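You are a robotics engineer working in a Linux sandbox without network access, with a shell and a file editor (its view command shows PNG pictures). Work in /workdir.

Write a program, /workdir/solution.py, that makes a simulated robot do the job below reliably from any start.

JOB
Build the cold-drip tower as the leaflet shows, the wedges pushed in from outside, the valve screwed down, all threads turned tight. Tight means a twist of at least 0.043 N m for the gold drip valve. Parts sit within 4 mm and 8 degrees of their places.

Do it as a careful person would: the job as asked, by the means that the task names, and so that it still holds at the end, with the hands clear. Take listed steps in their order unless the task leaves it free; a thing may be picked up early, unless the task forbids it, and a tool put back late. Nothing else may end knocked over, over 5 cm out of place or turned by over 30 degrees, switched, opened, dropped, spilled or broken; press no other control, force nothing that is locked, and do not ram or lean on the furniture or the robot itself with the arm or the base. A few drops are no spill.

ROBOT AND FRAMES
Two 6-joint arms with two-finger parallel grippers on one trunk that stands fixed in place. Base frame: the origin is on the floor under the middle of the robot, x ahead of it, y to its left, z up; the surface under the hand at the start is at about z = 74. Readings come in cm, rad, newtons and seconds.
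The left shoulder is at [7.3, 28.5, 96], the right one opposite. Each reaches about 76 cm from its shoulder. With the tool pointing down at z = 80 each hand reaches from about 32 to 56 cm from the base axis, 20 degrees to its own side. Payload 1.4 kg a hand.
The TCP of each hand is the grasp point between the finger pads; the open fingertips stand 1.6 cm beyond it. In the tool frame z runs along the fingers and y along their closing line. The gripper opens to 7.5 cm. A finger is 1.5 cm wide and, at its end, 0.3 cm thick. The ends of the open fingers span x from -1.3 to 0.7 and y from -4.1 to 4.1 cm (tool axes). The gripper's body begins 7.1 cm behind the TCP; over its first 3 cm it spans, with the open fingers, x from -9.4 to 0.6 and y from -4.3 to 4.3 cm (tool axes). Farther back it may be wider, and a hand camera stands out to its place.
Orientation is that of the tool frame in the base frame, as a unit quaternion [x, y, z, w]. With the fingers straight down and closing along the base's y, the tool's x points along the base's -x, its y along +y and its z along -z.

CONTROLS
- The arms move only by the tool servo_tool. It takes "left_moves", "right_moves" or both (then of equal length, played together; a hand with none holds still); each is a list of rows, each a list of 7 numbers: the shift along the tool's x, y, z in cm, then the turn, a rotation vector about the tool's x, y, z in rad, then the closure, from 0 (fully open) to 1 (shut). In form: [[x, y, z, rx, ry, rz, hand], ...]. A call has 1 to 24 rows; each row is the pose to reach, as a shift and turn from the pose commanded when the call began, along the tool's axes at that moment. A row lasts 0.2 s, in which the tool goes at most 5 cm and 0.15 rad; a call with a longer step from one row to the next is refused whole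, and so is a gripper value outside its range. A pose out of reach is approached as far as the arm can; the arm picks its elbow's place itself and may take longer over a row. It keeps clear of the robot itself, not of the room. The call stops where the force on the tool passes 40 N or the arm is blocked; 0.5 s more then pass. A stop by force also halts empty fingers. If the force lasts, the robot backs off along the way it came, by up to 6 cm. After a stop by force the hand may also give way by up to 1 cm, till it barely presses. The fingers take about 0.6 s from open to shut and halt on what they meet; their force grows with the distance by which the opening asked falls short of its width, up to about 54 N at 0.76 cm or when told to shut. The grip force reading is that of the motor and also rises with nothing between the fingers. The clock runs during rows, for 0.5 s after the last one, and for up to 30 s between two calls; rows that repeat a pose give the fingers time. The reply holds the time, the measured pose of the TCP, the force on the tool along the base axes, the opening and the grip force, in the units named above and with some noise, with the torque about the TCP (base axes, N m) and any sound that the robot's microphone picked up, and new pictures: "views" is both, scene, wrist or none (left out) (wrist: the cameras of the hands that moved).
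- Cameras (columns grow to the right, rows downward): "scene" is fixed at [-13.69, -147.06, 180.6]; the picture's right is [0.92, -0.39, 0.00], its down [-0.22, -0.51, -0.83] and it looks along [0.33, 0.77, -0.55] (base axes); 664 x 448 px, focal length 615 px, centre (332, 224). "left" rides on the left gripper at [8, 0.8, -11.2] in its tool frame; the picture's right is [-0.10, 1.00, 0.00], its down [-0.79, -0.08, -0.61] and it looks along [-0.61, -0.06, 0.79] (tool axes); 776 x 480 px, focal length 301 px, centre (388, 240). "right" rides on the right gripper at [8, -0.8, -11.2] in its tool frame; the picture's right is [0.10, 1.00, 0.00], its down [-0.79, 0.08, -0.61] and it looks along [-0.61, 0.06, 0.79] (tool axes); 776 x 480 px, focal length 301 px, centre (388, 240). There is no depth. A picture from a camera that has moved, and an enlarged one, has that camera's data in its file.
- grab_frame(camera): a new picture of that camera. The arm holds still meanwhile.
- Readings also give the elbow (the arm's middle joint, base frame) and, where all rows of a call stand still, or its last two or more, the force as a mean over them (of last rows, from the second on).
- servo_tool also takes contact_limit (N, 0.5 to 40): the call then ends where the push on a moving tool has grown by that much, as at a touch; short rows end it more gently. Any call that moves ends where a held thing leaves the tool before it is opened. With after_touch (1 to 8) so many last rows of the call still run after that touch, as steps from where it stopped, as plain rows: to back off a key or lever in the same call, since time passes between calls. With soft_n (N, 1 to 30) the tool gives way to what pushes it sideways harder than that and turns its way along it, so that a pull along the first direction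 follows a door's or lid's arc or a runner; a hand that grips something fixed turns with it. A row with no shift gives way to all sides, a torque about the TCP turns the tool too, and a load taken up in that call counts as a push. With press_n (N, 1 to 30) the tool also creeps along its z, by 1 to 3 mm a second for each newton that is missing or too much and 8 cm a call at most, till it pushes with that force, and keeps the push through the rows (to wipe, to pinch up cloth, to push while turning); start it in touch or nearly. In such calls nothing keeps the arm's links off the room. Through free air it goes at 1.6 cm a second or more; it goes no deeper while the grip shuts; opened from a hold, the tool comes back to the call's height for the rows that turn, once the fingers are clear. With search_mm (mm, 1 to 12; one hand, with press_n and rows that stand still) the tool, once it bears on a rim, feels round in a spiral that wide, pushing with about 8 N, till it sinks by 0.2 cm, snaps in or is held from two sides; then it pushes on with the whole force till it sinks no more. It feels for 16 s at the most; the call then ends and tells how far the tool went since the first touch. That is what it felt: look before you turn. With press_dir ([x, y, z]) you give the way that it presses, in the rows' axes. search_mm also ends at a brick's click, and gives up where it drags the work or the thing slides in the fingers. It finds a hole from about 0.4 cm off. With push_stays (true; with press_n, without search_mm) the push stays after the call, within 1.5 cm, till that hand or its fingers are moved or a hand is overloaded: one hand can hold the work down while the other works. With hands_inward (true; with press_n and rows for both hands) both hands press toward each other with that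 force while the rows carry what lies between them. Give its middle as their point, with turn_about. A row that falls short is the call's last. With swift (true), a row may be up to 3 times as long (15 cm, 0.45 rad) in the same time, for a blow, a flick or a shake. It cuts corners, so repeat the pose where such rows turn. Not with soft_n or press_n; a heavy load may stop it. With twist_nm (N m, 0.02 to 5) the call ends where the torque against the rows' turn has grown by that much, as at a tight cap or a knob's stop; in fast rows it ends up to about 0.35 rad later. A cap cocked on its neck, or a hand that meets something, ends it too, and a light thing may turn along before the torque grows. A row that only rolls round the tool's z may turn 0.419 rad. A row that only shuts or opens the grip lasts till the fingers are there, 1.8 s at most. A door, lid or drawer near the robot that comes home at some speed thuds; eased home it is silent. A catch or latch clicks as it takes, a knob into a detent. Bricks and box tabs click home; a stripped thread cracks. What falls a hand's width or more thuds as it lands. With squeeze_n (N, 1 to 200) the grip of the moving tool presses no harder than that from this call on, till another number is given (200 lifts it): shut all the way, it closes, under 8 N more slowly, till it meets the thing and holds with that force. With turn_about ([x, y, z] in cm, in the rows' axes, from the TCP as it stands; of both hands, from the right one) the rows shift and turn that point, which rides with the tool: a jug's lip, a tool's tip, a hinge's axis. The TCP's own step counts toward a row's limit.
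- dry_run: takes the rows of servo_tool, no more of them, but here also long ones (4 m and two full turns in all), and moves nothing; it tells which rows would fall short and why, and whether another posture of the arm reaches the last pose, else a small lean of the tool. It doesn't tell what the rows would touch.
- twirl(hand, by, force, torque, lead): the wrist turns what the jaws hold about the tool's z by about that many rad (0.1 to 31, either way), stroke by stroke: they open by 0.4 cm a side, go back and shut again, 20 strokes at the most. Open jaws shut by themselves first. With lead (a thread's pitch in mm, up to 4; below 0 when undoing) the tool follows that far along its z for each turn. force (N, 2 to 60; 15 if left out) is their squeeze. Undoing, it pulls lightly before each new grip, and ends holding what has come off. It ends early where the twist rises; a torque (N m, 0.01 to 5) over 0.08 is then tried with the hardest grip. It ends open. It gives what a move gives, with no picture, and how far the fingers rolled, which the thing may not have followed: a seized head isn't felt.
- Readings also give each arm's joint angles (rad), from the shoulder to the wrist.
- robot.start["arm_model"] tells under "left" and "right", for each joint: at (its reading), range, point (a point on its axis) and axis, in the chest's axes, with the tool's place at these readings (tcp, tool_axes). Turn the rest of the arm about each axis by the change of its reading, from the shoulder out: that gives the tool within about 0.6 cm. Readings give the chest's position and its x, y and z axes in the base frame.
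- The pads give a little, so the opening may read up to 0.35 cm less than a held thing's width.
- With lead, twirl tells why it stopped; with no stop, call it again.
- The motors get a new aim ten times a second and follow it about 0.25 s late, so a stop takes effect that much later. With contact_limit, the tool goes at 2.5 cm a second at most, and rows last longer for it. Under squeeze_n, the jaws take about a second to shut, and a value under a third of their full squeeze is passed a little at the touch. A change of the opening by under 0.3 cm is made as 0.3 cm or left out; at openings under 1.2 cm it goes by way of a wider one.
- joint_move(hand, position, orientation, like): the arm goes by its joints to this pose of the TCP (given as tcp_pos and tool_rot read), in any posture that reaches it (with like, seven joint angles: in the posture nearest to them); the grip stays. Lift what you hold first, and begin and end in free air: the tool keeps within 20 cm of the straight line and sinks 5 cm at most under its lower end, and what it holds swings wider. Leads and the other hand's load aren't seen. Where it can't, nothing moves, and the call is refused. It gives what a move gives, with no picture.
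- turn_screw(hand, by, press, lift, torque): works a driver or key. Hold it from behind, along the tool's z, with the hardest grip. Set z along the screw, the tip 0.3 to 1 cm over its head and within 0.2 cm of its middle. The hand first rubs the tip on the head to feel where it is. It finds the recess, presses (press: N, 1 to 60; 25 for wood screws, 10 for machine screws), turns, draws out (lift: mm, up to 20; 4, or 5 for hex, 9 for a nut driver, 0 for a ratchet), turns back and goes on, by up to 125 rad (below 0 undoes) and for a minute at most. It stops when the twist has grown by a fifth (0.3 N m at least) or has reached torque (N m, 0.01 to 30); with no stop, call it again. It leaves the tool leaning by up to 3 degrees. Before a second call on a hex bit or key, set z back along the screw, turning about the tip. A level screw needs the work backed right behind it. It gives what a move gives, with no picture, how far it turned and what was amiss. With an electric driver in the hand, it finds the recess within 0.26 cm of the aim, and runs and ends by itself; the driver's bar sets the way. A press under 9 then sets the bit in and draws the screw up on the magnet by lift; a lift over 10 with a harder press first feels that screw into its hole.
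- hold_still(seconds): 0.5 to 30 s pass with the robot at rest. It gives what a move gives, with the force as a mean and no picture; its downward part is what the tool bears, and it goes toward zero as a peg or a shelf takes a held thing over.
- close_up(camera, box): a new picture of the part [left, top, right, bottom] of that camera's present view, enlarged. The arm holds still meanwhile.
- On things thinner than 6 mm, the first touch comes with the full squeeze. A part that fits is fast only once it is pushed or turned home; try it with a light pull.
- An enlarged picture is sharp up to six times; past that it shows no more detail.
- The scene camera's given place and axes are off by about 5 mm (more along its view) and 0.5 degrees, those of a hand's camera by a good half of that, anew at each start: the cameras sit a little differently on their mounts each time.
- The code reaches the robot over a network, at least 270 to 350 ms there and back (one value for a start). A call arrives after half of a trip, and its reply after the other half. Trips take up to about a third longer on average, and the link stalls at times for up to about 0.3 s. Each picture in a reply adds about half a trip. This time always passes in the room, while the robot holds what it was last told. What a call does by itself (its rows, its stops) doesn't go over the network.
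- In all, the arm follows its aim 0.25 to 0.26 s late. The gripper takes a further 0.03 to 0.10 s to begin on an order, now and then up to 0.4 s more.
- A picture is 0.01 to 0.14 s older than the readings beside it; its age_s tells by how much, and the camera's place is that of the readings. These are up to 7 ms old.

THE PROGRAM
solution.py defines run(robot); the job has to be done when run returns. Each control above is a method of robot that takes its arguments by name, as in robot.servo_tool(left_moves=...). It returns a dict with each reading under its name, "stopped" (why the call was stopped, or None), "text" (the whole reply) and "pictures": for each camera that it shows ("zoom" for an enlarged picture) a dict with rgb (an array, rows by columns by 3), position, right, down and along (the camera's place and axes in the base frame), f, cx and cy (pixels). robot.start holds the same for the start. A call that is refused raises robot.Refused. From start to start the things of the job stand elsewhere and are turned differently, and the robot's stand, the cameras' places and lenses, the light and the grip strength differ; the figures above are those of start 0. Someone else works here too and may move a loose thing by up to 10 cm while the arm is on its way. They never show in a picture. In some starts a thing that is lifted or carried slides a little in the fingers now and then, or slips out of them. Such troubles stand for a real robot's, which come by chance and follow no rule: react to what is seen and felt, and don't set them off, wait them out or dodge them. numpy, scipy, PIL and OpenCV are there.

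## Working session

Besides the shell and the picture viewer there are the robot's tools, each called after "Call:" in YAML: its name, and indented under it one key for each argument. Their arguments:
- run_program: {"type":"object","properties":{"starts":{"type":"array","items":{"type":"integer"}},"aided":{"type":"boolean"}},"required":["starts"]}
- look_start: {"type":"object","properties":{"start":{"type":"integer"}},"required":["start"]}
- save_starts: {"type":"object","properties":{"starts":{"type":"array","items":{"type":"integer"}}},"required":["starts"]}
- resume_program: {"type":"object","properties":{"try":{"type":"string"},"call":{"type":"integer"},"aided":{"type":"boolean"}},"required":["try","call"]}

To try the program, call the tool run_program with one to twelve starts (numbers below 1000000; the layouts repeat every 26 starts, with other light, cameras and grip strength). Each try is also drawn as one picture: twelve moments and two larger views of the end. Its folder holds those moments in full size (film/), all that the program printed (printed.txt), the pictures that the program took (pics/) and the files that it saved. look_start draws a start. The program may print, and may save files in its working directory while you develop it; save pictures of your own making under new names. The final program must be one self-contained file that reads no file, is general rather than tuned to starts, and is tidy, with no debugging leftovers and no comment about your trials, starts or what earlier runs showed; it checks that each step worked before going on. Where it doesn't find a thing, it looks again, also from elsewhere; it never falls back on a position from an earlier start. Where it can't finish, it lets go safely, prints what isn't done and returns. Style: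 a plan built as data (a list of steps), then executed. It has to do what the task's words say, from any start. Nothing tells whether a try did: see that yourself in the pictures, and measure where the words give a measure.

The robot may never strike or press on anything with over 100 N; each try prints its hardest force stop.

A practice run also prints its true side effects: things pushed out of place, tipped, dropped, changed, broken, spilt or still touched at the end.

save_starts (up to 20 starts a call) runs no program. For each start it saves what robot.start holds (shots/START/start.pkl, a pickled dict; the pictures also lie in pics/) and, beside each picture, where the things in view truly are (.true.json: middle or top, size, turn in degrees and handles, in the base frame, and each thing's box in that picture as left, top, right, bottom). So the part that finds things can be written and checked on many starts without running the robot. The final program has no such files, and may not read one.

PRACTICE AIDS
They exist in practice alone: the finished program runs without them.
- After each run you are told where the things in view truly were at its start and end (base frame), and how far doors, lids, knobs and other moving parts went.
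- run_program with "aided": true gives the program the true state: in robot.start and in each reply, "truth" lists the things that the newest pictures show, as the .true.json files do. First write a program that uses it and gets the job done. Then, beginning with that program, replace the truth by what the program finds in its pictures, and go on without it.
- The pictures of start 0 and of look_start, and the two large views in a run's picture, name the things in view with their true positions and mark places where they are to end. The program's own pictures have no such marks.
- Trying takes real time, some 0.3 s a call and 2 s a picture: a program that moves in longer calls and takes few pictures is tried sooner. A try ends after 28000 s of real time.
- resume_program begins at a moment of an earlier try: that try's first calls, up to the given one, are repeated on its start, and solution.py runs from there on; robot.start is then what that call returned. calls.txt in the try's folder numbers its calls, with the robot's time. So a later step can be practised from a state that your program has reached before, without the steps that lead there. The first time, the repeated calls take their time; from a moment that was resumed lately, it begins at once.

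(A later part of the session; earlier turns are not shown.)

View /workdir/runs/043_start21/film.png

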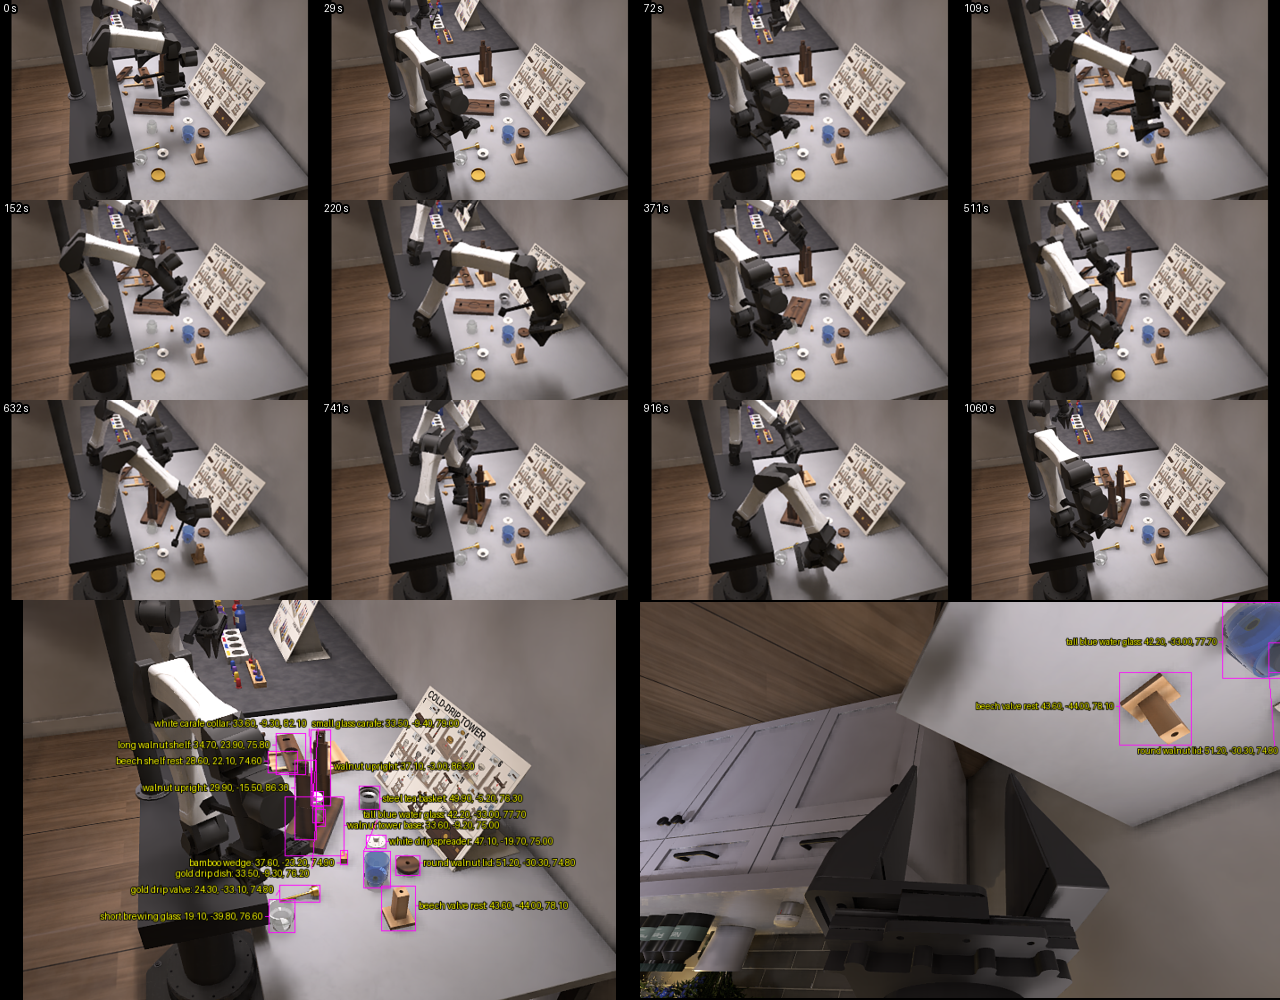

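```bash
cd /workdir && grep -v "steer" runs/043_start48/log.txt | sed -n '/SNAP choose/,/834 /p' | cut -c1-170 | head -70
```

```text
 211  282.3 SNAP choose the site cpu 167
 211  282.3 STEP set the base
 211  282.3 PICK wedge left cost 1.56 tilt 30 [39.86  6.77 74.88]
 227  324.0   held [ 2.08 -0.33 -0.03 -2.08 17.38 -1.98] w 1.54
 227  324.0 PLACE the table
 233  332.6   cams [[60.0, 38.0, 85.0]]
 243  350.4   DROP wedge True gate 0.3 out 0.07 [1.  0.9]  l:wed92
 247  357.4   check [  2.1   1.3  -0.5  -5.2   1.8 -10.7]  l:wed87
 247  357.4 PICK wedge right cost 3.55 tilt 30 [38.12 21.42 74.88]
 265  408.3   held [-0.85  0.37 -0.03 -6.61 -5.1  -3.63] w 1.89
 265  408.3 PLACE the table
 273  420.1   cams [[53.0, -36.0, 85.0]]
 279  431.9   DROP wedge True gate 0.3 out 0.21 [-1.5 -1.3]  r:wed87
 283  438.9   check [  0.1  -1.3  -2.1  12.6  11.  -10.8]  r:wed86
 283  438.9 DRAG spreader left [40.81 -5.16 75.  ] tool z [-0.25 -0.58 -0.77] shift [0.  7.8 0. ]
 308  497.6   dragged to [39.62 -4.24 75.01] -0.0
 308  497.6 DRAG spreader left [39.62 -4.24 75.01] tool z [-0.25 -0.58 -0.77] shift [0.  7.8 0. ]
 330  549.0   dragged to [38.63 -1.56 75.  ] -0.0
 330  549.0 DRAG spreader left [38.63 -1.56 75.  ] tool z [-0.17 -0.5  -0.85] shift [-2.33  2.33  0.  ]
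 353  597.8   dragged to [36.3   0.22 75.  ] 0.0
 353  597.8 PICK spreader left cost 1.15 tilt 15 [36.3   0.22 75.  ]
 370  629.5   held [-0.01 -0.27 -0.06  4.49 10.22 -0.29] w 1.45
 370  629.5 PLACE the table
 377  640.8   cams [[60.0, 43.0, 92.0]]
 403  682.0   DROP spreader False gate 0.3 out 1.71 [-8.7 -5.9]  l:spr58 l:spr56
 423  712.5   DROP spreader False gate 0.3 out 1.71 [-9.6 -7.6]  l:spr59 l:spr57
 443  743.1   DROP spreader False gate 0.3 out 1.74 [-8.9 -6.8]  l:spr61 l:spr62
 463  772.8   DROP spreader False gate 0.3 out 1.72 [-7.2 -6.9]  l:spr69 l:spr71
 483  802.3   DROP spreader False gate 0.3 out 1.75 [-5.5 -7.6]  l:spr74 l:spr73
 503  832.6   DROP spreader False gate 0.3 out 1.72 [-9.1 -4.5]  l:spr67 l:spr70
 523  863.1   DROP spreader False gate 0.3 out 1.74 [-9.7 -7.9]  l:spr70 l:spr72
 543  892.0   DROP spreader False gate 0.3 out 1.75 [-6.1 -5. ]  l:spr78 l:spr82
 543  892.0 TROUBLE the spreader does not go into its place
 547  902.3 PLACE the table
 554  914.6   cams [[36.0, 10.0, 92.0]]
 566  934.5   DROP spreader True gate 0.3 out 0.07 [ 3.2 -0.1]  l:spr89
 569  939.4   check [  3.6  -0.2  -1.    2.9 -12.4   9.2]  l:spr92
 569  939.4 PICK spreader right cost 0.52 tilt 30 [39.65 12.02 75.1 ]
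 587  983.7   held [ 0.14 -0.01  0.3  -0.15  0.8   3.24] w 1.45
 587  983.7 PLACE the table
 595 1000.2   cams [[50.0, -52.0, 85.0]]
 601 1011.1   DROP spreader True gate 0.3 out 0.02 [ 0.6 -0.9]  r:spr92
 604 1015.9   check [ 0.3 -0.8 -0.4  2.4 -1.8 -3.6]  r:spr94
 604 1015.9 PICK base left cost 0.46 tilt 30 [52.12  4.68 74.99]
 609 1026.0 TROUBLE the brewing glass has been moved
 622 1038.1   searched left [31. 16. 96.] missing ['upright', 'brewing glass'] unsure [('brewing glass', [64.0, -0.0])]
 626 1038.1   searched scene [ -37. -177.  200.] missing ['upright'] unsure []
 626 1038.1 PICK base left cost 0.99 tilt 10 [52.07  4.7  74.99]
 647 1081.8   held [ 0.01 -0.12  1.32  2.02  3.62  3.03] w 2.64
 647 1081.8 PLACE the table
 653 1088.8   cams [[30.0, 21.0, 89.0]]
 659 1100.0   DROP base True gate 0.3 out 0.01 [1.4 1.1]  l:bas81
 662 1104.8   check [ 0.9  0.4 -0.1  2.7 -2.   3.7]  l:bas84
 663 1106.8 SNAP set the base cpu 263
 663 1106.8 STEP first upright
 664 1106.8   searched left [29. 21. 90.] missing ['upright'] unsure []
 667 1106.8   searched scene [ -37. -177.  200.] missing ['upright'] unsure []
 673 1121.5   searched scene [ -37. -177.  200.] missing ['upright'] unsure []
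 676 1127.2   searched left [ 22.  46. 106.] missing ['upright'] unsure []
 679 1132.3   searched right [ 23. -46. 106.] missing ['upright'] unsure []
 681 1137.0   searched left [ 23.  30. 100.] missing ['upright'] unsure []
 683 1140.9   searched right [ 24. -30. 100.] missing ['upright'] unsure []
 685 1146.3   searched left [ 29.  22. 103.] missing ['upright'] unsure []
 689 1160.2   searched right [ 29. -21. 103.] missing ['upright'] unsure []
 691 1164.9   searched left [ 18.  41. 109.] missing ['upright'] unsure []
 694 1172.8   searched right [ 18. -40. 108.] missing ['upright'] unsure []
 696 1177.1   searched left [ 33.  52. 108.] missing ['upright'] unsure []
 698 1181.3   searched right [ 34. -52. 107.] missing ['upright'] unsure []
 701 1190.1   searched left [ 32.  39. 109.] missing ['upright'] unsure []
 704 1199.0   searched right [ 31. -39. 108.] missing ['upright'] unsure []
```

View /workdir/runs/043_start48/film.png

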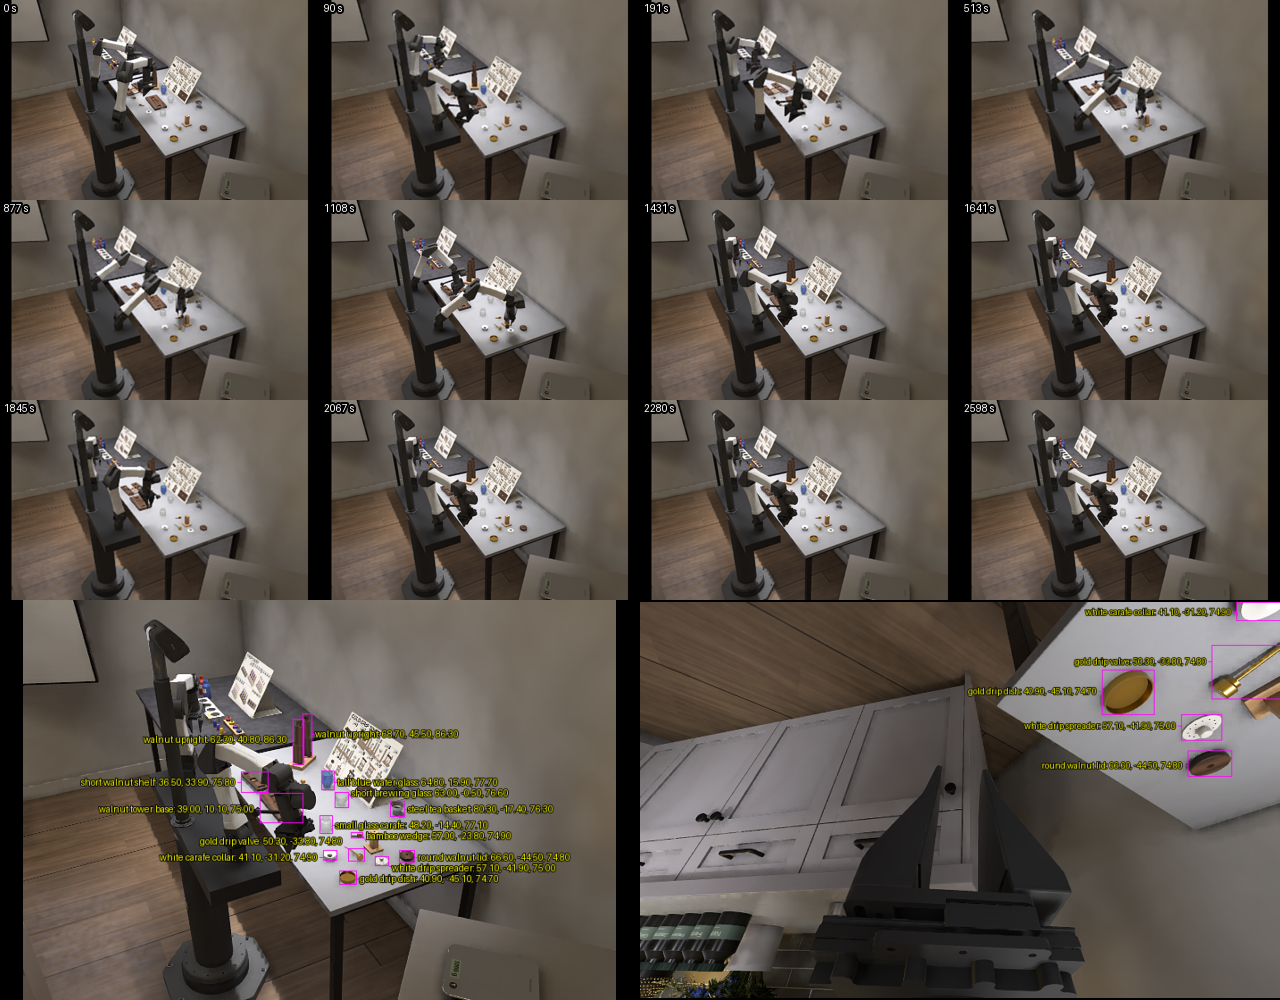

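```bash
cd /workdir && cat src/55_world.py src/60_hands.py
```

```text
# ---------------------------------------------------------------- watching the table

def camera_pose(picture):
    axes = np.array([picture['right'], picture['down'], picture['along']]).T
    return pose(picture['position'], Rotation.from_matrix(axes).as_matrix())


class Camera(Node):
    def __init__(self, name, picture, belief, parent, local, covariance):
        super().__init__(belief, parent, local, covariance)
        self.name = name
        self.lens = {'rgb': np.zeros_like(picture['rgb']), **{key: picture[key] for key in ('f', 'cx', 'cy')}}


class Thing(Node):
    SLOT_PLAY = np.diag([1.0, 1.5, 0.2, 0.3, 1.3, 1.0]) ** 2
    SLOT_HOLD = np.diag(np.array([0.25, 0.15, 0.04, 0.007, 1.0, 0.06]) ** -2)

    def __init__(self, belief, kind, where, covariance):
        super().__init__(belief, None, where, covariance)
        self.kind, self.shape, self.slot = kind, SHAPES[kind], None
        self.first_ray, self.credit, self.certain = None, 0.0, kind == 'leaflet'

    def loosen(self, covariance):
        """Adds doubt; an upright that stands in its slot can do little else than lean along the tower."""
        axes = np.kron(np.eye(2), self.pose[:3, :3])
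        super().loosen(covariance if self.slot is None else covariance[4, 4] * axes @ self.SLOT_PLAY @ axes.T)

    def jostle(self):
        """Allows for a part's being brushed by the next; an upright then falls back to how it rests in its slot."""
        self.loosen(doubt(0.015, 0.0015))
        if self.slot is not None:
            slope = np.eye(len(self.belief.covariance))[self.part]
            self.belief.update(slope, self.SLOT_HOLD, self.SLOT_HOLD @ difference(self.slot, self.local))

    def witness(self, view, support):
        """Notes a fit; a thing is certain once it has fitted well and has been seen from two sides."""
        self.credit = max(self.credit, support)
        self.certain = self.certain or self.shows_anew(view) and self.credit > (0.42 if self.shape.clear else 0.7)

    def shows_anew(self, view):
        """Whether a view could make the thing certain, by showing it from another side than it was found from."""
        return not self.certain and unit(self.middle - view.camera[:3, 3]) @ self.first_ray < 0.97

    @property
    def middle(self):
        return carry(self.pose, self.shape.middle)

    @property
    def corners(self):
        return carry(self.pose, self.shape.corners)

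    def surroundings(self, gap=1.5):
        return carry(self.pose, self.shape.corners + gap * np.sign(self.shape.corners - self.shape.middle))


class World:
    """The robot and the things around it, as far as they are known."""

    def __init__(self, robot):
        self.robot, self.belief, self.things, self.placed = robot, Belief(), [], {}
        self.random, self.attempt, self.fallen = np.random.default_rng(0), 0, set()
        self.arms = self.left, self.right = [Arm(self, side, robot.start) for side in ('left', 'right')]
        self.last_seen, self.site, self.area, picture = {}, None, None, robot.start['pictures']['scene']
        self.scene = Camera('scene', picture, self.belief, None, camera_pose(picture), doubt(0.7, 0.008))

    def call(self, control, **arguments):
        reply = getattr(self.robot, control)(**arguments)
        for arm in self.arms if 'left_joint angles' in reply else ():
            arm.read(reply)
        return reply

    def other(self, arm):
        return self.left if arm is self.right else self.right

    def all(self, kind):
        return [thing for thing in self.things if thing.kind == kind]

    def poses(self):
        return {name: thing.pose for name, thing in self.placed.items()}

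    def forget(self, thing):
        self.things.remove(thing)
        self.last_seen[thing.kind] = thing.middle

    def missing(self):
        """The kinds of which not all are known for certain."""
        return [kind for kind in KINDS if sum(thing.certain for thing in self.all(kind)) < KINDS[kind].count]

    def within(self, points, beyond=0.0):
        """Whether points lie over the part of the table that things were seen on."""
        return (np.abs(points[..., :2] - self.area.mean(0)) < np.ptp(self.area, axis=0) / 2 + beyond).all((-1, -2))

    def strays(self, where):
        """Whether a pose lies too far to the side of the known things to be on their table."""
        return len(self.things) > 10 and abs(where[1, 3] - np.median([thing.middle[1] for thing in self.things])) > 70

    def view(self, camera, picture):
        """A view with the robot's own parts marked as standing in the way."""
        for arm in self.arms:
            if arm.camera is camera:
                arm.read_picture(picture)
        view = View(picture, camera.pose)
        view.source = camera
        for arm in self.arms:
            if arm.camera is camera:
                pieces = [[*FINGER_BACK[:2], *FINGER_PAD[:3], (-2.6, 0, -1.125)],
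                          [*FINGER_BACK[1:], (0.65, 0, -7), (-9.9, 0, -5.1), (-9.9, 2.3, -7), (-2.6, 0, -1.125)]]
                for half in [half for piece in pieces for half in np.split(both_fingers(piece, arm.opening), 2)]:
                    view.cover(carry(arm.pose, half), view.mask)
                view.cover(carry(arm.pose, list(itertools.product((-9.6, 0.9), (-5.2, 5.2), (-5.9, -14)))), view.mask)
                view.mask = cv2.dilate(view.mask, np.ones((5 + 2 * int(view.focal / 300),) * 2, np.uint8))
            else:
                centres, radii = arm.balls(arm.joints)
                view.balls = np.vstack([view.balls, np.column_stack([centres[0], np.maximum(radii, 0.3) + 0.1])])
        return view

    def picture(self, camera, points=None, most=4.0):
        """A new view, enlarged on these points."""
        whole = View(camera.lens, camera.pose)
        pixels = np.clip(whole.project(points)[0] if points is not None else [(0, 0), whole.size], 0, whole.size)
        share = np.clip(((pixels.max(0) - pixels.min(0) + 16) / whole.size).max(), 1 / most, 1)
        if share > 0.85:
            return self.view(camera, self.call('grab_frame', camera=camera.name)['pictures'][camera.name])
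        corner = np.clip((pixels.max(0) + pixels.min(0) - share * whole.size) / 2, 0, (1 - share) * whole.size)
        return self.close_up(camera, [*corner, *(corner + share * whole.size)])

    def close_up(self, camera, part):
        return self.view(camera, self.call('close_up', camera=camera.name, box=[int(value) for value in part])['pictures']['zoom'])

    def fit(self, view, shape, where, covariance, ignored=None):
        """Fits a shape whose pose, as the view's camera sees it, has this covariance."""
        view.camera = view.source.pose
        view.solids = [(thing.shape, thing.pose) for thing in self.things if thing is not ignored] + [(DECK, np.eye(4))]
        ray = unit(carry(where, shape.middle) - view.camera[:3, 3])
        slopes = np.array([np.hstack([np.eye(3), -skew(offset)]) for offset in shape.corners @ where[:3, :3].T])
        slopes = (np.eye(3) - np.outer(ray, ray)) @ slopes
        reach = 2.2 * np.sqrt(np.trace(slopes @ covariance @ slopes.swapaxes(1, 2), axis1=1, axis2=2).mean())
        prior = np.linalg.inv(covariance + 1e-8 * np.eye(6))
        if reach < 0.7:
            return fit_pose(view, shape, where, prior, reach / 2), prior
        span = 0 if shape.round and lean_of(where) < 0.5 else min(int(np.sqrt(covariance[5, 5]) * shape.radius * 4), 6)
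        return search(view, shape, where, prior, min(reach, 8.0), np.arange(-span, span + 1) * 0.45 / shape.radius), prior

    def observe(self, view, thing, leeway, least):
        """Corrects the belief by a thing's edges if they have the least support.

        Tells that support, or None if the thing is out of sight or shows too little for how much its place is in doubt."""
        where = thing.pose
        slope = thing.slope(where[:3, 3]) - view.source.slope(where[:3, 3])
        expected = slope @ self.belief.covariance @ slope.T
        moved = leeway ** 2 * doubt(0.12, 0.012, pivot=thing.middle - where[:3, 3])
        fit, prior = self.fit(view, thing.shape, where, expected + moved, thing)
        if fit.length < (2 if fit.share > 0.1 else 6):
            return None
        if fit.support < least:
            return fit.support
        spread = np.sqrt(np.trace(expected[:3, :3]))
        if spread > 2.5 and (fit.support - 0.4) * fit.length < 2 * spread:
            return None
        pull = (fit.information + prior) @ difference(fit.pose, where)
        tight = expected @ np.linalg.inv(np.eye(6) + fit.information @ expected)
        if pull @ (np.linalg.inv(fit.information + prior) - tight) @ pull > 20:
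            seen_from_aside = isinstance(thing.parent, Tool) and thing.parent is not view.source.parent
            thing.loosen(moved / (9 if seen_from_aside else 1))
            if seen_from_aside:
                thing.parent.unsettle(0.004 * leeway)
            elif isinstance(thing.parent, Thing):
                thing.parent.loosen(leeway ** 2 * doubt(0.12, 1e-3, rise=1e-3, yaw=0.012))
        self.belief.update(slope, fit.information, pull)
        if fit.share > (0.27 if thing.kind == 'rest' else 0.4):
            thing.witness(view, fit.support)
        return fit.support

    def follow(self, view, thing, leeways=(1, 3, 7), lenience=0.0):
        """Observes a thing with more and more leeway for its having moved; a fit farther off has to be clearly better.

        Tells whether it was seen, or None if it is out of sight."""
        least = 0.4 if thing.shape.clear or thing.kind == 'basket' else 0.5
        needed = least - lenience
        for leeway in leeways:
            support = self.observe(view, thing, leeway, needed)
            if support is None or support >= needed:
                return None if support is None else True
            needed = max(needed, least + 0.06, support + 0.16)
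        return False

    def evidence(self, view, thing):
        """How much of a thing's outline a view shows where it should be, or -1 if it shows too little of that place."""
        slope = thing.slope(thing.pose[:3, 3]) - view.source.slope(thing.pose[:3, 3])
        fit = self.fit(view, thing.shape, thing.pose, slope @ self.belief.covariance @ slope.T + doubt(0.25, 0.005, yaw=0.03), thing)[0]
        return fit.support if fit.share > 0.3 else -1.0

    def misread(self, view, thing):
        """Whether a view is fitted clearly better by another reading of a thing's pose, or by the other shelf."""
        kinds = [thing.kind] + [kind for kind in SHELVES if thing.kind in SHELVES and kind != thing.kind]
        first, *others = (self.fit(view, SHAPES[kind], start, resting_doubt(kind, start, 0.2, 0.05) / len(kinds) ** 4, thing)[0]
                          for kind in kinds for start in readings(kind, thing.pose, kind in self.fallen))
        return any(fit.support > first.support + 0.1 and fit.support * fit.length > 1.1 * first.support * first.length for fit in others)

    def landmarks(self, view, most=8, besides=()):
        """Corrects the belief by the solid things that show best in a view; tells whether most were where they should be."""
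        def shown(thing):
            pixels, depth = view.project(carry(thing.pose, thing.shape.points[::8]))
            return view.shows(pixels).sum() / depth.mean() * (3 if thing.kind == 'base' else 1)

        plain = [thing for thing in self.things if not thing.shape.clear and thing.kind != 'leaflet' and thing not in besides]
        seen = [self.follow(view, thing, (1,)) for thing in sorted(filter(shown, plain), key=shown, reverse=True)[:most]]
        return seen.count(False) <= max(seen.count(True), 1)

    def find_fingers(self, arm):
        """Calibrates a hand camera's mount by the outline of the fingers."""
        lines = [pair for line in (FINGER_BACK[:3], FINGER_PAD) for pair in zip(line, line[1:])] + [(FINGER_BACK[0], FINGER_PAD[0])]
        shape = Shape([box(-1, 1, 1, -1, 1)], lines=both_fingers(lines, arm.opening), clear=True)
        view = self.picture(arm.camera, carry(arm.pose, list(itertools.product((0.65,), (-6, 6), (2.5, -4)))))
        view.mask[:], view.balls, where = 0, view.balls[:0], arm.pose
        prior = np.linalg.inv(arm.tool.doubt_from(arm.camera, where[:3, 3]))
        fit = search(view, shape, where, prior, 1.2)
        if fit.support > 0.6:
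            slope = arm.tool.slope(where[:3, 3]) - arm.camera.slope(where[:3, 3])
            self.belief.update(slope, fit.information, (fit.information + prior) @ difference(fit.pose, where))
        return fit.support > 0.6

    def explained(self, view):
        """A mask of what the robot and the known things cover in a view."""
        taken = view.mask.copy()
        for thing in self.things:
            for piece in thing.shape.pieces:
                view.cover(carry(thing.pose, piece), taken)
        pixels, depths = view.project(view.balls[:, :3])
        for pixel, depth, radius in zip(pixels, depths, view.balls[:, 3]):
            if depth > 2 * radius:
                cv2.circle(taken, np.clip(pixel, -2e4, 2e4).astype(int).tolist(), int(radius * view.focal / depth), 1, -1)
        return cv2.dilate(taken, np.ones((3, 3), np.uint8))

    def try_kind(self, view, kind, where, shift):
        """Fits a kind of thing near a resting pose; tells the fit and how much speaks for it, 0 if it is not there."""
        shape, slope = SHAPES[kind], view.source.slope(where[:3, 3])
        covariance = np.diag(np.diag(slope @ self.belief.covariance @ slope.T) * (0, 0, 1, 1, 1, 0))
        fit = self.fit(view, shape, where, covariance + resting_doubt(kind, where, shift, shift / shape.radius))[0]
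        inside, around = likeness(view, kind, fit.pose, np.zeros((1, 3)), self.explained(view))
        plausible = inside[0] > (0.2 if shape.clear else 0.38) and around[0] > (0.75 if kind == 'wedge' and fit.support < 0.67 else 0.45)
        enough = 0.27 if kind == 'rest' and fit.support > 0.85 else 0.45
        plausible = (plausible or shape.radius > 7 and fit.support > 0.72) and fit.share > enough
        if KINDS[kind].stuff == 'white':
            middle = sampled(view, 'white', carry(fit.pose, WHITE_MIDDLES[kind] * Z), view.mask, 0)
            plausible = plausible and (middle > 0.5) == (kind == 'spreader')
        plausible = plausible and fit.support > LEAST_SUPPORT.get(kind, 0.55) and self.vacant(kind, fit.pose)
        return fit, (fit.support - 0.4) * fit.length * plausible

    def guesses(self, view, kind):
        if kind == 'upright':
            return [resting(kind, *carry(rack.pose, side * RACK_PITCH / 2 * X)[:2], yaw_of(rack.pose))
                    for rack in self.all('rack') for side in (-1, 1)]
        postures = (False, True) if kind in self.fallen and kind in TIPPED else (False,)
        return [guess for tipped in postures for guess in sightings(view, kind, self.explained(view), tipped)]

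    def scan(self, view, kinds):
        """Looks for missing things in a view and confirms each by a close picture."""
        for kind in [kind for kind in kinds if kind in self.missing()]:
            shape = SHAPES[kind]
            view.camera, view.solids = view.source.pose, []
            for guess in self.guesses(view, kind):
                if kind in self.missing() and self.vacant(kind, guess) and not self.strays(guess):
                    fit = self.try_kind(view, kind, guess, 0.5)[0]
                    if fit.support > LEAST_SUPPORT.get(kind, 0.55) - 0.15 and fit.share > 0.25:
                        around = carry(fit.pose, shape.corners + 1.5 * np.sign(shape.corners - shape.middle))
                        self.confirm(self.picture(view.source, around, 6.0), kind, fit.pose)

    def vacant(self, kind, where):
        """Whether no known thing fills the place."""
        inner = carry(where, SHAPES[kind].hull)
        return all((thing.shape.distance(carry(inverse(thing.pose), inner)) < -0.3).mean() < 0.15 and
                   np.linalg.norm(thing.middle - carry(where, SHAPES[kind].middle)) > (0.5 if 'rest' in (kind, thing.kind) else 2.5)
                   for thing in self.things)

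    def confirm(self, view, kind, where):
        """Takes a sighting in, as the kind of thing that fits the view best."""
        pixel = view.project(carry(where, SHAPES[kind].middle))[0]
        options = []
        for rival in next((group for group in LOOK_ALIKE if kind in group), [kind]):
            tipped = rival == kind and is_tipped(kind, where)
            spot = view.on_level(pixel, carry(resting(rival, 0, 0, 0, tipped), SHAPES[rival].middle)[2])
            for start in readings(rival, resting(rival, *spot[:2], yaw_of(where), tipped), rival in self.fallen):
                options.append((rival, *self.try_kind(view, rival, start, 0.3 if rival == kind else 0.6)))
        kind, fit, merit = max(options, key=lambda option: option[2])
        for thing in self.all(kind):
            if merit > 0 and KINDS[kind].count == 1 and fit.support > thing.credit + 0.1 and not thing.parent:
                self.things.remove(thing)
        if merit > 0 and kind in self.missing():
            usual = resting(kind, *carry(fit.pose, SHAPES[kind].middle)[:2], yaw_of(fit.pose), is_tipped(kind, fit.pose))
            thing = Thing(self.belief, kind, usual, resting_doubt(kind, usual, 4.0))
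            slope = thing.slope(usual[:3, 3]) - view.source.slope(usual[:3, 3])
            self.belief.update(slope, fit.information, fit.information @ difference(fit.pose, usual))
            thing.first_ray, thing.credit = unit(thing.middle - view.camera[:3, 3]), fit.support
            self.things += [thing] * (not self.misread(view, thing))

    def second_looks(self, view):
        """Looks closely at the uncertain things that a view shows from a new side, and drops those that others make needless."""
        for thing in self.things:
            if thing.shows_anew(view) and view.shows(view.project(thing.corners)[0]).mean() > 0.45:
                self.follow(self.picture(view.source, thing.surroundings(), 6.0), thing, (1, 2))
        mistaken = [thing for thing in self.things if thing.kind in SHELVES and thing.credit < 0.85 and self.misread(view, thing)]
        mistaken += [b for a, b in itertools.combinations(self.things, 2) if a.kind == b.kind and np.linalg.norm(a.middle - b.middle) < 1.5]
        self.things = [thing for thing in self.things if not self.strays(thing.pose) and thing not in mistaken]
        self.things = [thing for thing in self.things if thing.certain or thing.kind in self.missing()]

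    def search_with(self, camera):
        """Scans all that a camera sees: the whole picture, then, for small things, its parts."""
        whole = self.picture(camera)
        self.landmarks(whole)
        self.second_looks(whole)
        self.scan(whole, KINDS)
        for corner in itertools.product((0, 0.32, 0.64), repeat=2):
            small = [kind for kind in self.missing() if SHAPES[kind].radius < 7]
            pixels = (corner + np.mgrid[0:0.36:6j, 0:0.36:6j].reshape(2, -1).T) * (whole.size - 1)
            spots = whole.on_level(pixels, TABLE)[:, :2]
            useful = ((spots > TABLE_LOW) & (spots < TABLE_HIGH)).all(1) & whole.shows(pixels, 0)
            if small and useful.mean() > 0.2:
                self.scan(self.close_up(camera, [*pixels[0], *pixels[-1]]), small)


# ---------------------------------------------------------------- moving about

def space_for(arm, without=(), opening=None):
    """The room as it is now, for an arm with what it holds."""
    world = arm.world
    things = {thing: thing.pose for thing in world.things if thing is not arm.held and thing not in without}
    return Space(arm, things, opening, load_of(arm), world.other(arm))


def travel(arm, joints):
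    if np.isnan(joints).any():
        raise Trouble(f'the {arm.side} arm cannot reach there')
    try:
        way = space_for(arm).route(joints, 0.08)
    except Blocked:
        back_away(arm, least=7)
        arm.snags.append(arm.tool.outer @ chain(joints)[0, 6])
        way = space_for(arm).route(joints, 0.025)
    for via in way:
        if np.abs(via - arm.joints).max() > 0.03:
            arm.swing_to(via)


def apart(arm, joints, other, other_joints):
    """The least distance between two arms over rows of their joint angles."""
    (centres, radii), (other_centres, other_radii) = arm.balls(joints), other.balls(other_joints)
    return (cdist(np.vstack(centres), np.vstack(other_centres)) - np.tile(radii, len(centres))[:, None]
            - np.tile(other_radii, len(other_centres))).min()


def park(arm):
    travel(arm, np.array([arm.outward * 1.1, -0.3, 0.45, -0.45, 0, 0]))


def make_room(arm, postures):
    """Parks the other arm if it is near an arm's way to some postures."""
    other, postures = arm.world.other(arm), np.nan_to_num(np.reshape(postures, (-1, 6)))
    if apart(other, other.joints, arm, np.vstack([np.linspace(arm.joints, postures[0], 4)[1:], postures])) < 12:
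        park(other)


LOOKOUTS = ((32, 46, 96, 5, 6), (36, 34, 96, 20, 38), (32, 10, 96, -70, 22), (24, 40, 96, 5, -10), (44, 58, 102, 35, 30),
            (30, 30, 98, -95, 5), (44, 14, 98, -20, 22))


def lookout(arm, x, y, z, heading, tilt):
    """A high posture from which the hand's camera sees a part of the arm's side of the table."""
    return arm.solve(pose((x, y * arm.outward, z), tool_axes(heading * arm.outward * DEG, tilt * DEG)))


def search_from_lookouts(world, least=0):
    """Takes each arm's camera to its lookouts, to the least number of them or until all things are known."""
    for arm in world.arms:
        park(arm)
    if world.missing():
        world.search_with(world.scene)
    for number, spot in enumerate(LOOKOUTS):
        for arm in world.arms:
            joints = lookout(arm, *spot)
            if number < least or world.missing():
                make_room(arm, joints)
                if space_for(arm).clearance(joints)[0] > 2.5:
                    travel(arm, joints)
                    world.search_with(arm.camera)


def look_again(world, kind, attempt):
    """Looks for a lost thing: first from where the cameras are, then from the lookouts, at last also for its having fallen."""
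    if attempt > 1:
        world.fallen.add(kind)
    if attempt:
        return search_from_lookouts(world)
    spot = world.last_seen.get(kind, np.zeros(3))
    for camera in sorted([arm.camera for arm in world.arms], key=lambda eye: np.linalg.norm(eye.pose[:3, 3] - spot))[:1] + [world.scene]:
        if kind in world.missing():
            world.search_with(camera)


def find_lost(world):
    """Looks for whatever has left its place, so that nothing is set down on it."""
    for kind, attempt in itertools.product(list(world.last_seen), range(2)):
        if len(world.all(kind)) < KINDS[kind].count:
            look_again(world, kind, attempt)


def assume_rest(world):
    """A rest that does not show is taken to lie square under the raised shelves."""
    raised = [thing for thing in world.things if thing.kind.endswith('shelf') and thing.pose[2, 3] > TABLE + 0.4]
    if raised:
        where = resting('rest', *np.mean([shelf.middle[:2] for shelf in raised], axis=0), yaw_of(raised[0].pose) + np.pi / 2)
        world.things.append(Thing(world.belief, 'rest', where, resting_doubt('rest', where, 2.0)))
        world.things[-1].certain = True


def survey(world):
    """Finds all things and calibrates the arms on them."""
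    for arm in world.arms:
        arm.resync()
        world.find_fingers(arm)
    world.scan(world.picture(world.scene), ['leaflet', 'base', *SHELVES, 'rack', 'upright'])
    search_from_lookouts(world, least=2)
    if len(world.missing()) > 3 + 2 * world.attempt:
        world.things = [thing for thing in world.things if thing.certain or thing.kind in ('rack', 'upright') and thing.credit > 0.8]
        for arm in world.arms:
            arm.tool.start_over()
        raise Trouble('the cameras do not agree on where the parts are')
    if not world.all('rest'):
        assume_rest(world)
    found = [carry(thing.pose, thing.shape.hull)[:, :2] for thing in world.things if thing.certain and thing.kind != 'leaflet']
    world.area = np.percentile(np.vstack(found), (0, 100), axis=0)
```

```bash
cd /workdir && sed -n 1,290p src/65_handling.py
```

```text
# ---------------------------------------------------------------- picking and placing

def obstacles(world, *without):
    return {thing: thing.pose for thing in world.things if thing not in without}


def clear_of(arm, space, tool, directions, least=0.0):
    """The nearest pose that is well clear of everything, by the roomiest straight way from a tool pose along one of some directions."""
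    distances, best = np.arange(0, 16.1, 1.0), (-np.inf, tool)
    for rank, direction in enumerate(directions):
        tools = np.array([shifted(tool, distance * direction) for distance in distances])
        joints = arm.solve(tools)
        margin, room = arm.margin(joints), space.clearance(np.nan_to_num(joints))
        fine = np.cumprod((margin > min(0.02, margin[0] - 0.01)) & (room > min(room[0], 0.6) - 0.2))
        risk = np.cumsum(0.5 * np.exp(-np.maximum(room, 0) / 0.45) * (distances > 0))
        merit = np.minimum(room, 2.5) - risk - 0.02 * distances - 0.3 * np.maximum(least - distances, 0) - 0.25 * min(rank, 2)
        merit -= 99 * (1 - fine) + 2 * (room < 1)
        best = max(best, (merit.max(), tools[merit.argmax()]), key=lambda option: option[0])
    return best[1]


def back_away(arm, least=0.0):
    """Draws a hand, with what it holds, straight back from what is near it."""
    for directions, distance in (([Z] if arm.held else [-arm.pose[:3, 2]], least), ([Z, -arm.pose[:3, 2], *level_ways(arm.pose)], 0)):
        goal = clear_of(arm, space_for(arm), arm.pose, directions, distance)
        if np.linalg.norm(difference(goal, arm.pose)) > 0.5:
            arm.glide(goal, 5.0, free=False)


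def take_bearings(arm, besides=()):
    """Makes sure of where a hand is by the things that its camera sees; gives that view."""
    view = arm.world.picture(arm.camera)
    if not arm.world.landmarks(view, besides=besides):
        arm.tool.unsettle(0.015)
        arm.world.landmarks(view, besides=besides)
    return view


def sight(world, camera, thing, may_be_hidden=False):
    """Finds a thing near its believed place; a loose thing that is not there is forgotten."""
    for eye in (camera, world.scene):
        view = world.picture(eye, thing.surroundings())
        seen, loose = world.follow(view, thing, (1.5, 4, 9)), thing not in world.placed.values()
        if seen is not None:
            break
    if seen is None and may_be_hidden:
        return
    if not seen or loose and world.misread(view, thing):
        if loose:
            world.forget(thing)
        raise Trouble(f'the {thing.kind} is not where it was')


def track_base(world):
    """Finds the tower's base near its believed place, or else wherever a camera shows it; tells whether it did."""
    base, cameras = world.placed['base'], [world.left.camera, world.right.camera, world.scene]
    if any(world.follow(world.picture(camera, base.surroundings(8)), base, (1, 5, 25)) for camera in cameras):
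        return True
    before = base.pose
    for view in map(world.picture, cameras[::-1]):
        for guess in sightings(view, 'base', view.mask):
            yaw = yaw_of(before) + wrap(yaw_of(guess) - yaw_of(before), np.pi)
            base.put(None, resting('base', *guess[:2, 3], yaw), resting_doubt('base', guess))
            if world.follow(view, base, (1,), lenience=-0.2):
                return True
    base.put(None, before, resting_doubt('base', before))
    return False


def find_tower(world):
    """Makes sure that the tower stands where it is believed to."""
    before = world.placed['base'].pose
    if not track_base(world):
        raise Trouble('the tower is not to be seen')
    if np.linalg.norm(difference(world.placed['base'].pose, before) * (1, 1, 1, 10, 10, 10)) > 1:
        raise Trouble('the tower has moved')


def roll_call(world, view, part):
    """Makes sure that the things around a part are where they were; one that was moved may now be in the hand's way."""
    views, base = [view], world.placed.get('base')
    for thing in world.things:
        missed_in_vain = np.linalg.norm(thing.middle - world.last_seen.get(thing.kind, 0)) < 1.5
        if thing is part or thing.parent or thing.kind in ('leaflet', 'rest') or missed_in_vain or not thing.certain:
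            continue
        if np.linalg.norm((thing.middle - part.middle)[:2]) < 38:
            best = max(world.evidence(view, thing) for view in views)
            if best < 0.48 and not any(view.shows(view.project(thing.corners)[0]).all() for view in views[1:]):
                views.append(world.picture(world.scene, thing.surroundings(), 3.0))
                best = max(best, world.evidence(views[-1], thing))
            if 0 <= best < 0.42 and thing is base:
                find_tower(world)
            elif 0 <= best < 0.42:
                world.forget(thing)
                raise Trouble(f'the {thing.kind} has been moved')


def steer(arm, frame, goal, look, weights, tries, free=True):
    """Moves an arm until a frame that rides on it is at a goal, and looks after each move; tells whether it got there."""
    for _ in range(tries):
        error = difference(goal(), frame.pose)
        if np.abs(weights @ error).max() > 5 and np.linalg.norm(error * (1, 1, 1, 10, 10, 10)) > 0.7:
            arm.glide(goal() @ inverse(frame.pose) @ arm.pose, 3.0, free)
        else:
            arm.trim(error, frame.pose[:3, 3], weights, free)
        look()
        if np.abs(weights @ difference(goal(), frame.pose)).max() < 1:
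            return True
    return False


def tolerances(across, along, lean, yaw, way=Z):
    """Weights that bring an error of a pose below one where it is within these bounds."""
    return block_diag(np.eye(3) / across + np.outer(way, way) * (1 / along - 1 / across), np.diag([1 / lean, 1 / lean, 1 / yaw]))


def reach_for(arm, thing, grasp, opening):
    """Brings the open fingers around a thing."""
    world, tool = arm.world, thing.pose @ grasp.tool
    make_room(arm, arm.solve(tool))
    arm.grip(opening)
    travel(arm, arm.solve(clear_of(arm, space_for(arm), tool, [-tool[:3, 2]], least=8.0)))
    roll_call(world, take_bearings(arm, [thing]), thing)
    sight(world, arm.camera, thing)
    planned, needed = space_for(arm, [thing]).clearance(np.nan_to_num(arm.solve(np.array([tool, thing.pose @ grasp.tool]))))
    if needed < min(planned, 0.3) - 0.7:
        raise Trouble(f'there is no room to take the {thing.kind} that way')
    for distance, across, tries, most in ((STANDOFF, 0.5, 1, 2.0), (2.2, 0.25, 3, 0.55), (0.0, 0.16, 4, 0.5)):
        if distance < np.linalg.norm(difference(thing.pose @ grasp.tool, arm.pose)[:3]) - 1 or not distance:
            steer(arm, arm.tool, lambda: backed(thing.pose @ grasp.tool, distance),
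                  lambda: sight(world, arm.camera, thing, may_be_hidden=True), tolerances(across, across, 0.03, 0.03), tries)
            if np.linalg.norm(difference(backed(thing.pose @ grasp.tool, distance), arm.pose)[:3]) > most:
                raise Trouble(f'the fingers do not get to the {thing.kind}')


def close_on(arm, thing, grasp, squeeze):
    arm.grip(0.0, squeeze)
    if abs(arm.opening + 0.1 - grasp.width) > 0.5:
        arm.grip(opening_for(grasp))
        thing.loosen(doubt(0.5, 0.05))
        raise Trouble(f'the fingers missed the {thing.kind}')


def pick(thing, move):
    """Takes a thing and lifts it clear."""
    arm, grasp = move.arm, move.grasp
    thing.local = thing.local @ move.turn
    reach_for(arm, thing, grasp, opening_for(grasp))
    close_on(arm, thing, grasp, SQUEEZES.get(thing.kind, 25))
    in_mortise = thing.kind == 'wedge' and thing.parent
    thing.attach(arm.tool)
    thing.local = shifted(thing.local, -(thing.local @ grasp.tool)[1, 3] * Y)
    thing.loosen(doubt(0.1, 0.02, yaw=0.35 if grasp.rough and thing.kind == 'wedge' else 0.02,
                       pivot=arm.pose[:3, 3] - thing.pose[:3, 3]))
    arm.take(thing, grasp)
    arm.world.fallen.discard(thing.kind)
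    if in_mortise:
        arm.glide(shifted(arm.pose, -1.5 * thing.pose[:3, 0]), 3.0, free=False)
    arm.glide(shifted(arm.pose, 3 * Z), 3.0, free=False)
    back_away(arm)
    see_held(arm)


def may_have_slid(arm):
    arm.held.loosen(doubt(0.025, 0.004, pivot=arm.pose[:3, 3] - arm.held.pose[:3, 3]))


def view_held(arm):
    """A close view of what a hand holds, with room for a tall thing's having slid down."""
    thing = arm.held
    return arm.world.picture(arm.camera, np.vstack([thing.surroundings(0.3), thing.corners - 1.8 * (thing.kind in TALL) * Z]))


def find_slide(arm, view):
    """Looks whether a tall thing hangs lower or higher between the fingers than believed; tells by how much."""
    def merit(fit):
        return fit.support + 0.4 * view.level_support(thing.shape, fit.pose)

    thing, pad = arm.held, carry(arm.pose, PAD)
    if thing.kind not in TALL:
        return 0.0
    so_far = max(pad[2] - carry(thing.pose @ arm.hold.tool, PAD)[2], 0)
    most = np.clip(thing.corners[:, 2].max() - pad[2] + 1.0, 1.0, 3.6)
    leeway = doubt(0.15, 0.02, rise=0.3, pivot=pad - thing.pose[:3, 3])
    fit = max((arm.world.fit(view, thing.shape, shifted(thing.pose, -slide * Z), leeway, thing)[0]
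               for slide in np.arange(-round(2 * so_far) / 2, most, 0.5)), key=merit)
    slide = np.linalg.norm(carry(fit.pose @ inverse(thing.pose), pad) - pad)
    if slide < 0.6 or fit.support < 0.35 or merit(fit) < 1.17 and not thing.shape.clear:
        return 0.0
    thing.put(arm.tool, fit.pose, leeway)
    return slide


def find_swing(arm, view):
    """Looks whether a long thing has swung about the fingers' closing line."""
    def fit_at(angle):
        return arm.world.fit(view, thing.shape, about(pad, angle * arm.pose[:3, 1]) @ thing.pose, leeway, thing)[0]

    thing, pad = arm.held, carry(arm.pose, PAD)
    if thing.kind in ('valve', 'base', *SHELVES):
        leeway = doubt(0.25, 0.03, pivot=pad - thing.pose[:3, 3])
        needed = max(fit_at(0.0).support + 0.08, 0.75)
        best = max(map(fit_at, np.linspace(-0.24, 0.24, 13) if needed < 0.9 else [0.0]), key=lambda fit: fit.support)
        if best.support > needed and best.length > 8:
            thing.put(arm.tool, best.pose, leeway)


def see_held(arm):
    """Measures how a thing sits in the fingers, and makes sure that they hold it well."""
    may_have_slid(arm)
    view = view_held(arm)
    slide = find_slide(arm, view)
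    find_swing(arm, view)
    if (arm.world.follow(view, arm.held) is False or slide > 1.1) and arm.held.kind != 'upright':
        arm.slip()


def set_back(arm):
    """Sets a thing that is badly held back where it was taken."""
    thing, before = arm.held, arm.taken_at @ inverse(arm.hold.tool)
    goal = shifted(arm.taken_at, max((before - arm.taken_at @ thing.local)[2, 3] - 0.2, 0.3) * Z)
    if np.linalg.norm(difference(goal, arm.pose) * (1, 1, 0, 10, 10, 10)) > 2:
        travel(arm, arm.solve(clear_of(arm, space_for(arm), goal, [Z], least=4.0)))
    arm.glide(goal, 3.0, free=False)
    arm.release(opening_for(arm.hold))
    thing.put(None, before, doubt(0.6, 0.02, rise=0.2, yaw=0.2))


def mend_hold(arm):
    """Sees to a thing that has slipped: it has left the fingers, or they have caught it again."""
    arm.world.call('hold_still', seconds=1.5)
    arm.world.fallen.add(arm.held.kind)
    arm.gripped = arm.opening
    if arm.opening < 0.25:
        arm.world.forget(arm.held)
        return arm.release(0.0)
    find_slide(arm, view_held(arm))
    if arm.held.kind != 'upright':
        set_back(arm)
    arm.slipped = False


def vantages(arm, focus):
    """Postures, and their camera poses, from which a point shows clear of the fingers."""
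    joints = np.random.default_rng(1).uniform((-1.9, -0.8, -1.0, -2.6, -1.3, -1.9), (1.9, 1.6, 1.35, -0.2, 1.3, 1.9), (30000, 6))
    joints[0] = arm.joints
    cameras = arm.tool.outer @ chain(joints)[:, 6] @ arm.camera.local
    rays = focus - cameras[:, :3, 3]
    right, down, ahead = (rays[:, None] @ cameras[:, :3, :3])[:, 0].T
    distance = np.linalg.norm(rays, axis=1)
    dip = -rays[:, 2] / distance
    usable = (distance > 17) & (distance < 48) & (dip > 0.14) & (dip < 0.75) & (np.abs(right) < ahead - 6) & (down > 5 - 0.78 * ahead)
    usable &= (down < -0.15 * ahead - 3) | (down < 0.1 * ahead) & (np.abs(right) > 0.35 * ahead + 5)
    return joints[usable], cameras[usable]


def promise(view, shape, where, foci):
    """The information about a shape's pose, about the middle of some points, that close pictures of these would give."""
    points, tangents, length = view.edges(shape, where, gap=2.0, most=120)
    near = cdist(carry(where, points), foci).min(1) < 6
    if near.sum() < 4:
        return np.zeros((6, 6))
    slope = view.normals(shape, where, points[near], tangents[near])[2]
    slope[:, 3:6] += cross(where[:3, 3] - foci.mean(0), slope[:, :3])
    blur = 0.15 + 0.025 * view.focal / np.linalg.norm(foci.mean(0) - view.camera[:3, 3])
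    return size_aside(slope.T @ slope * min(length / len(points), 25 / near.sum()) / blur ** 2)


def watch_from_aside(arm, foci, part, entry, supports, postures):
    """Takes an arm's camera to where it best measures a part, at an entry pose, against its supports.

    The other arm is going to pass the postures.  Tells whether there is such a place."""
    world, busy, focus = arm.world, arm.world.other(arm), foci.mean(0)
    joints, cameras = vantages(arm, focus)
    centres, radii = busy.balls(postures[-1])
    ray = unit(focus - carry(busy.tool.outer @ chain(postures[-1])[0, 6], busy.camera.local[:3, 3]))
    rays = focus - cameras[:, :3, 3]
    merits = (np.linalg.norm(cross(ray, unit(rays) * (1, 1, 0)), axis=1) + 0.5) / np.sqrt(np.linalg.norm(rays, axis=1))
    merits *= np.exp(-0.06 * np.abs(joints - arm.joints).sum(1)) * (space_for(arm).clearance(joints, 4.0) > 3.5)
    known = np.linalg.inv(9 * part.doubt_from(supports[0], part.pose[:3, 3]) + doubt(0.1, 0.01))
    poses, options = {**obstacles(world), part: entry}, []
    for i in itertools.islice((i for i in np.argsort(-merits) if merits[i] and apart(arm, joints[i], busy, postures) > 7), 50):
        view = View(arm.camera.lens, cameras[i])
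        view.balls, promises = np.column_stack([centres[0], np.maximum(radii, 0.3)]), []
        for thing in (part, *supports):
            view.solids = [(other.shape, where) for other, where in poses.items() if other is not thing]
            promises.append(promise(view, thing.shape, poses[thing], foci))
        own, place = promises[0], sum(promises[1:]) + np.linalg.inv(doubt(0.3, 0.006))
```

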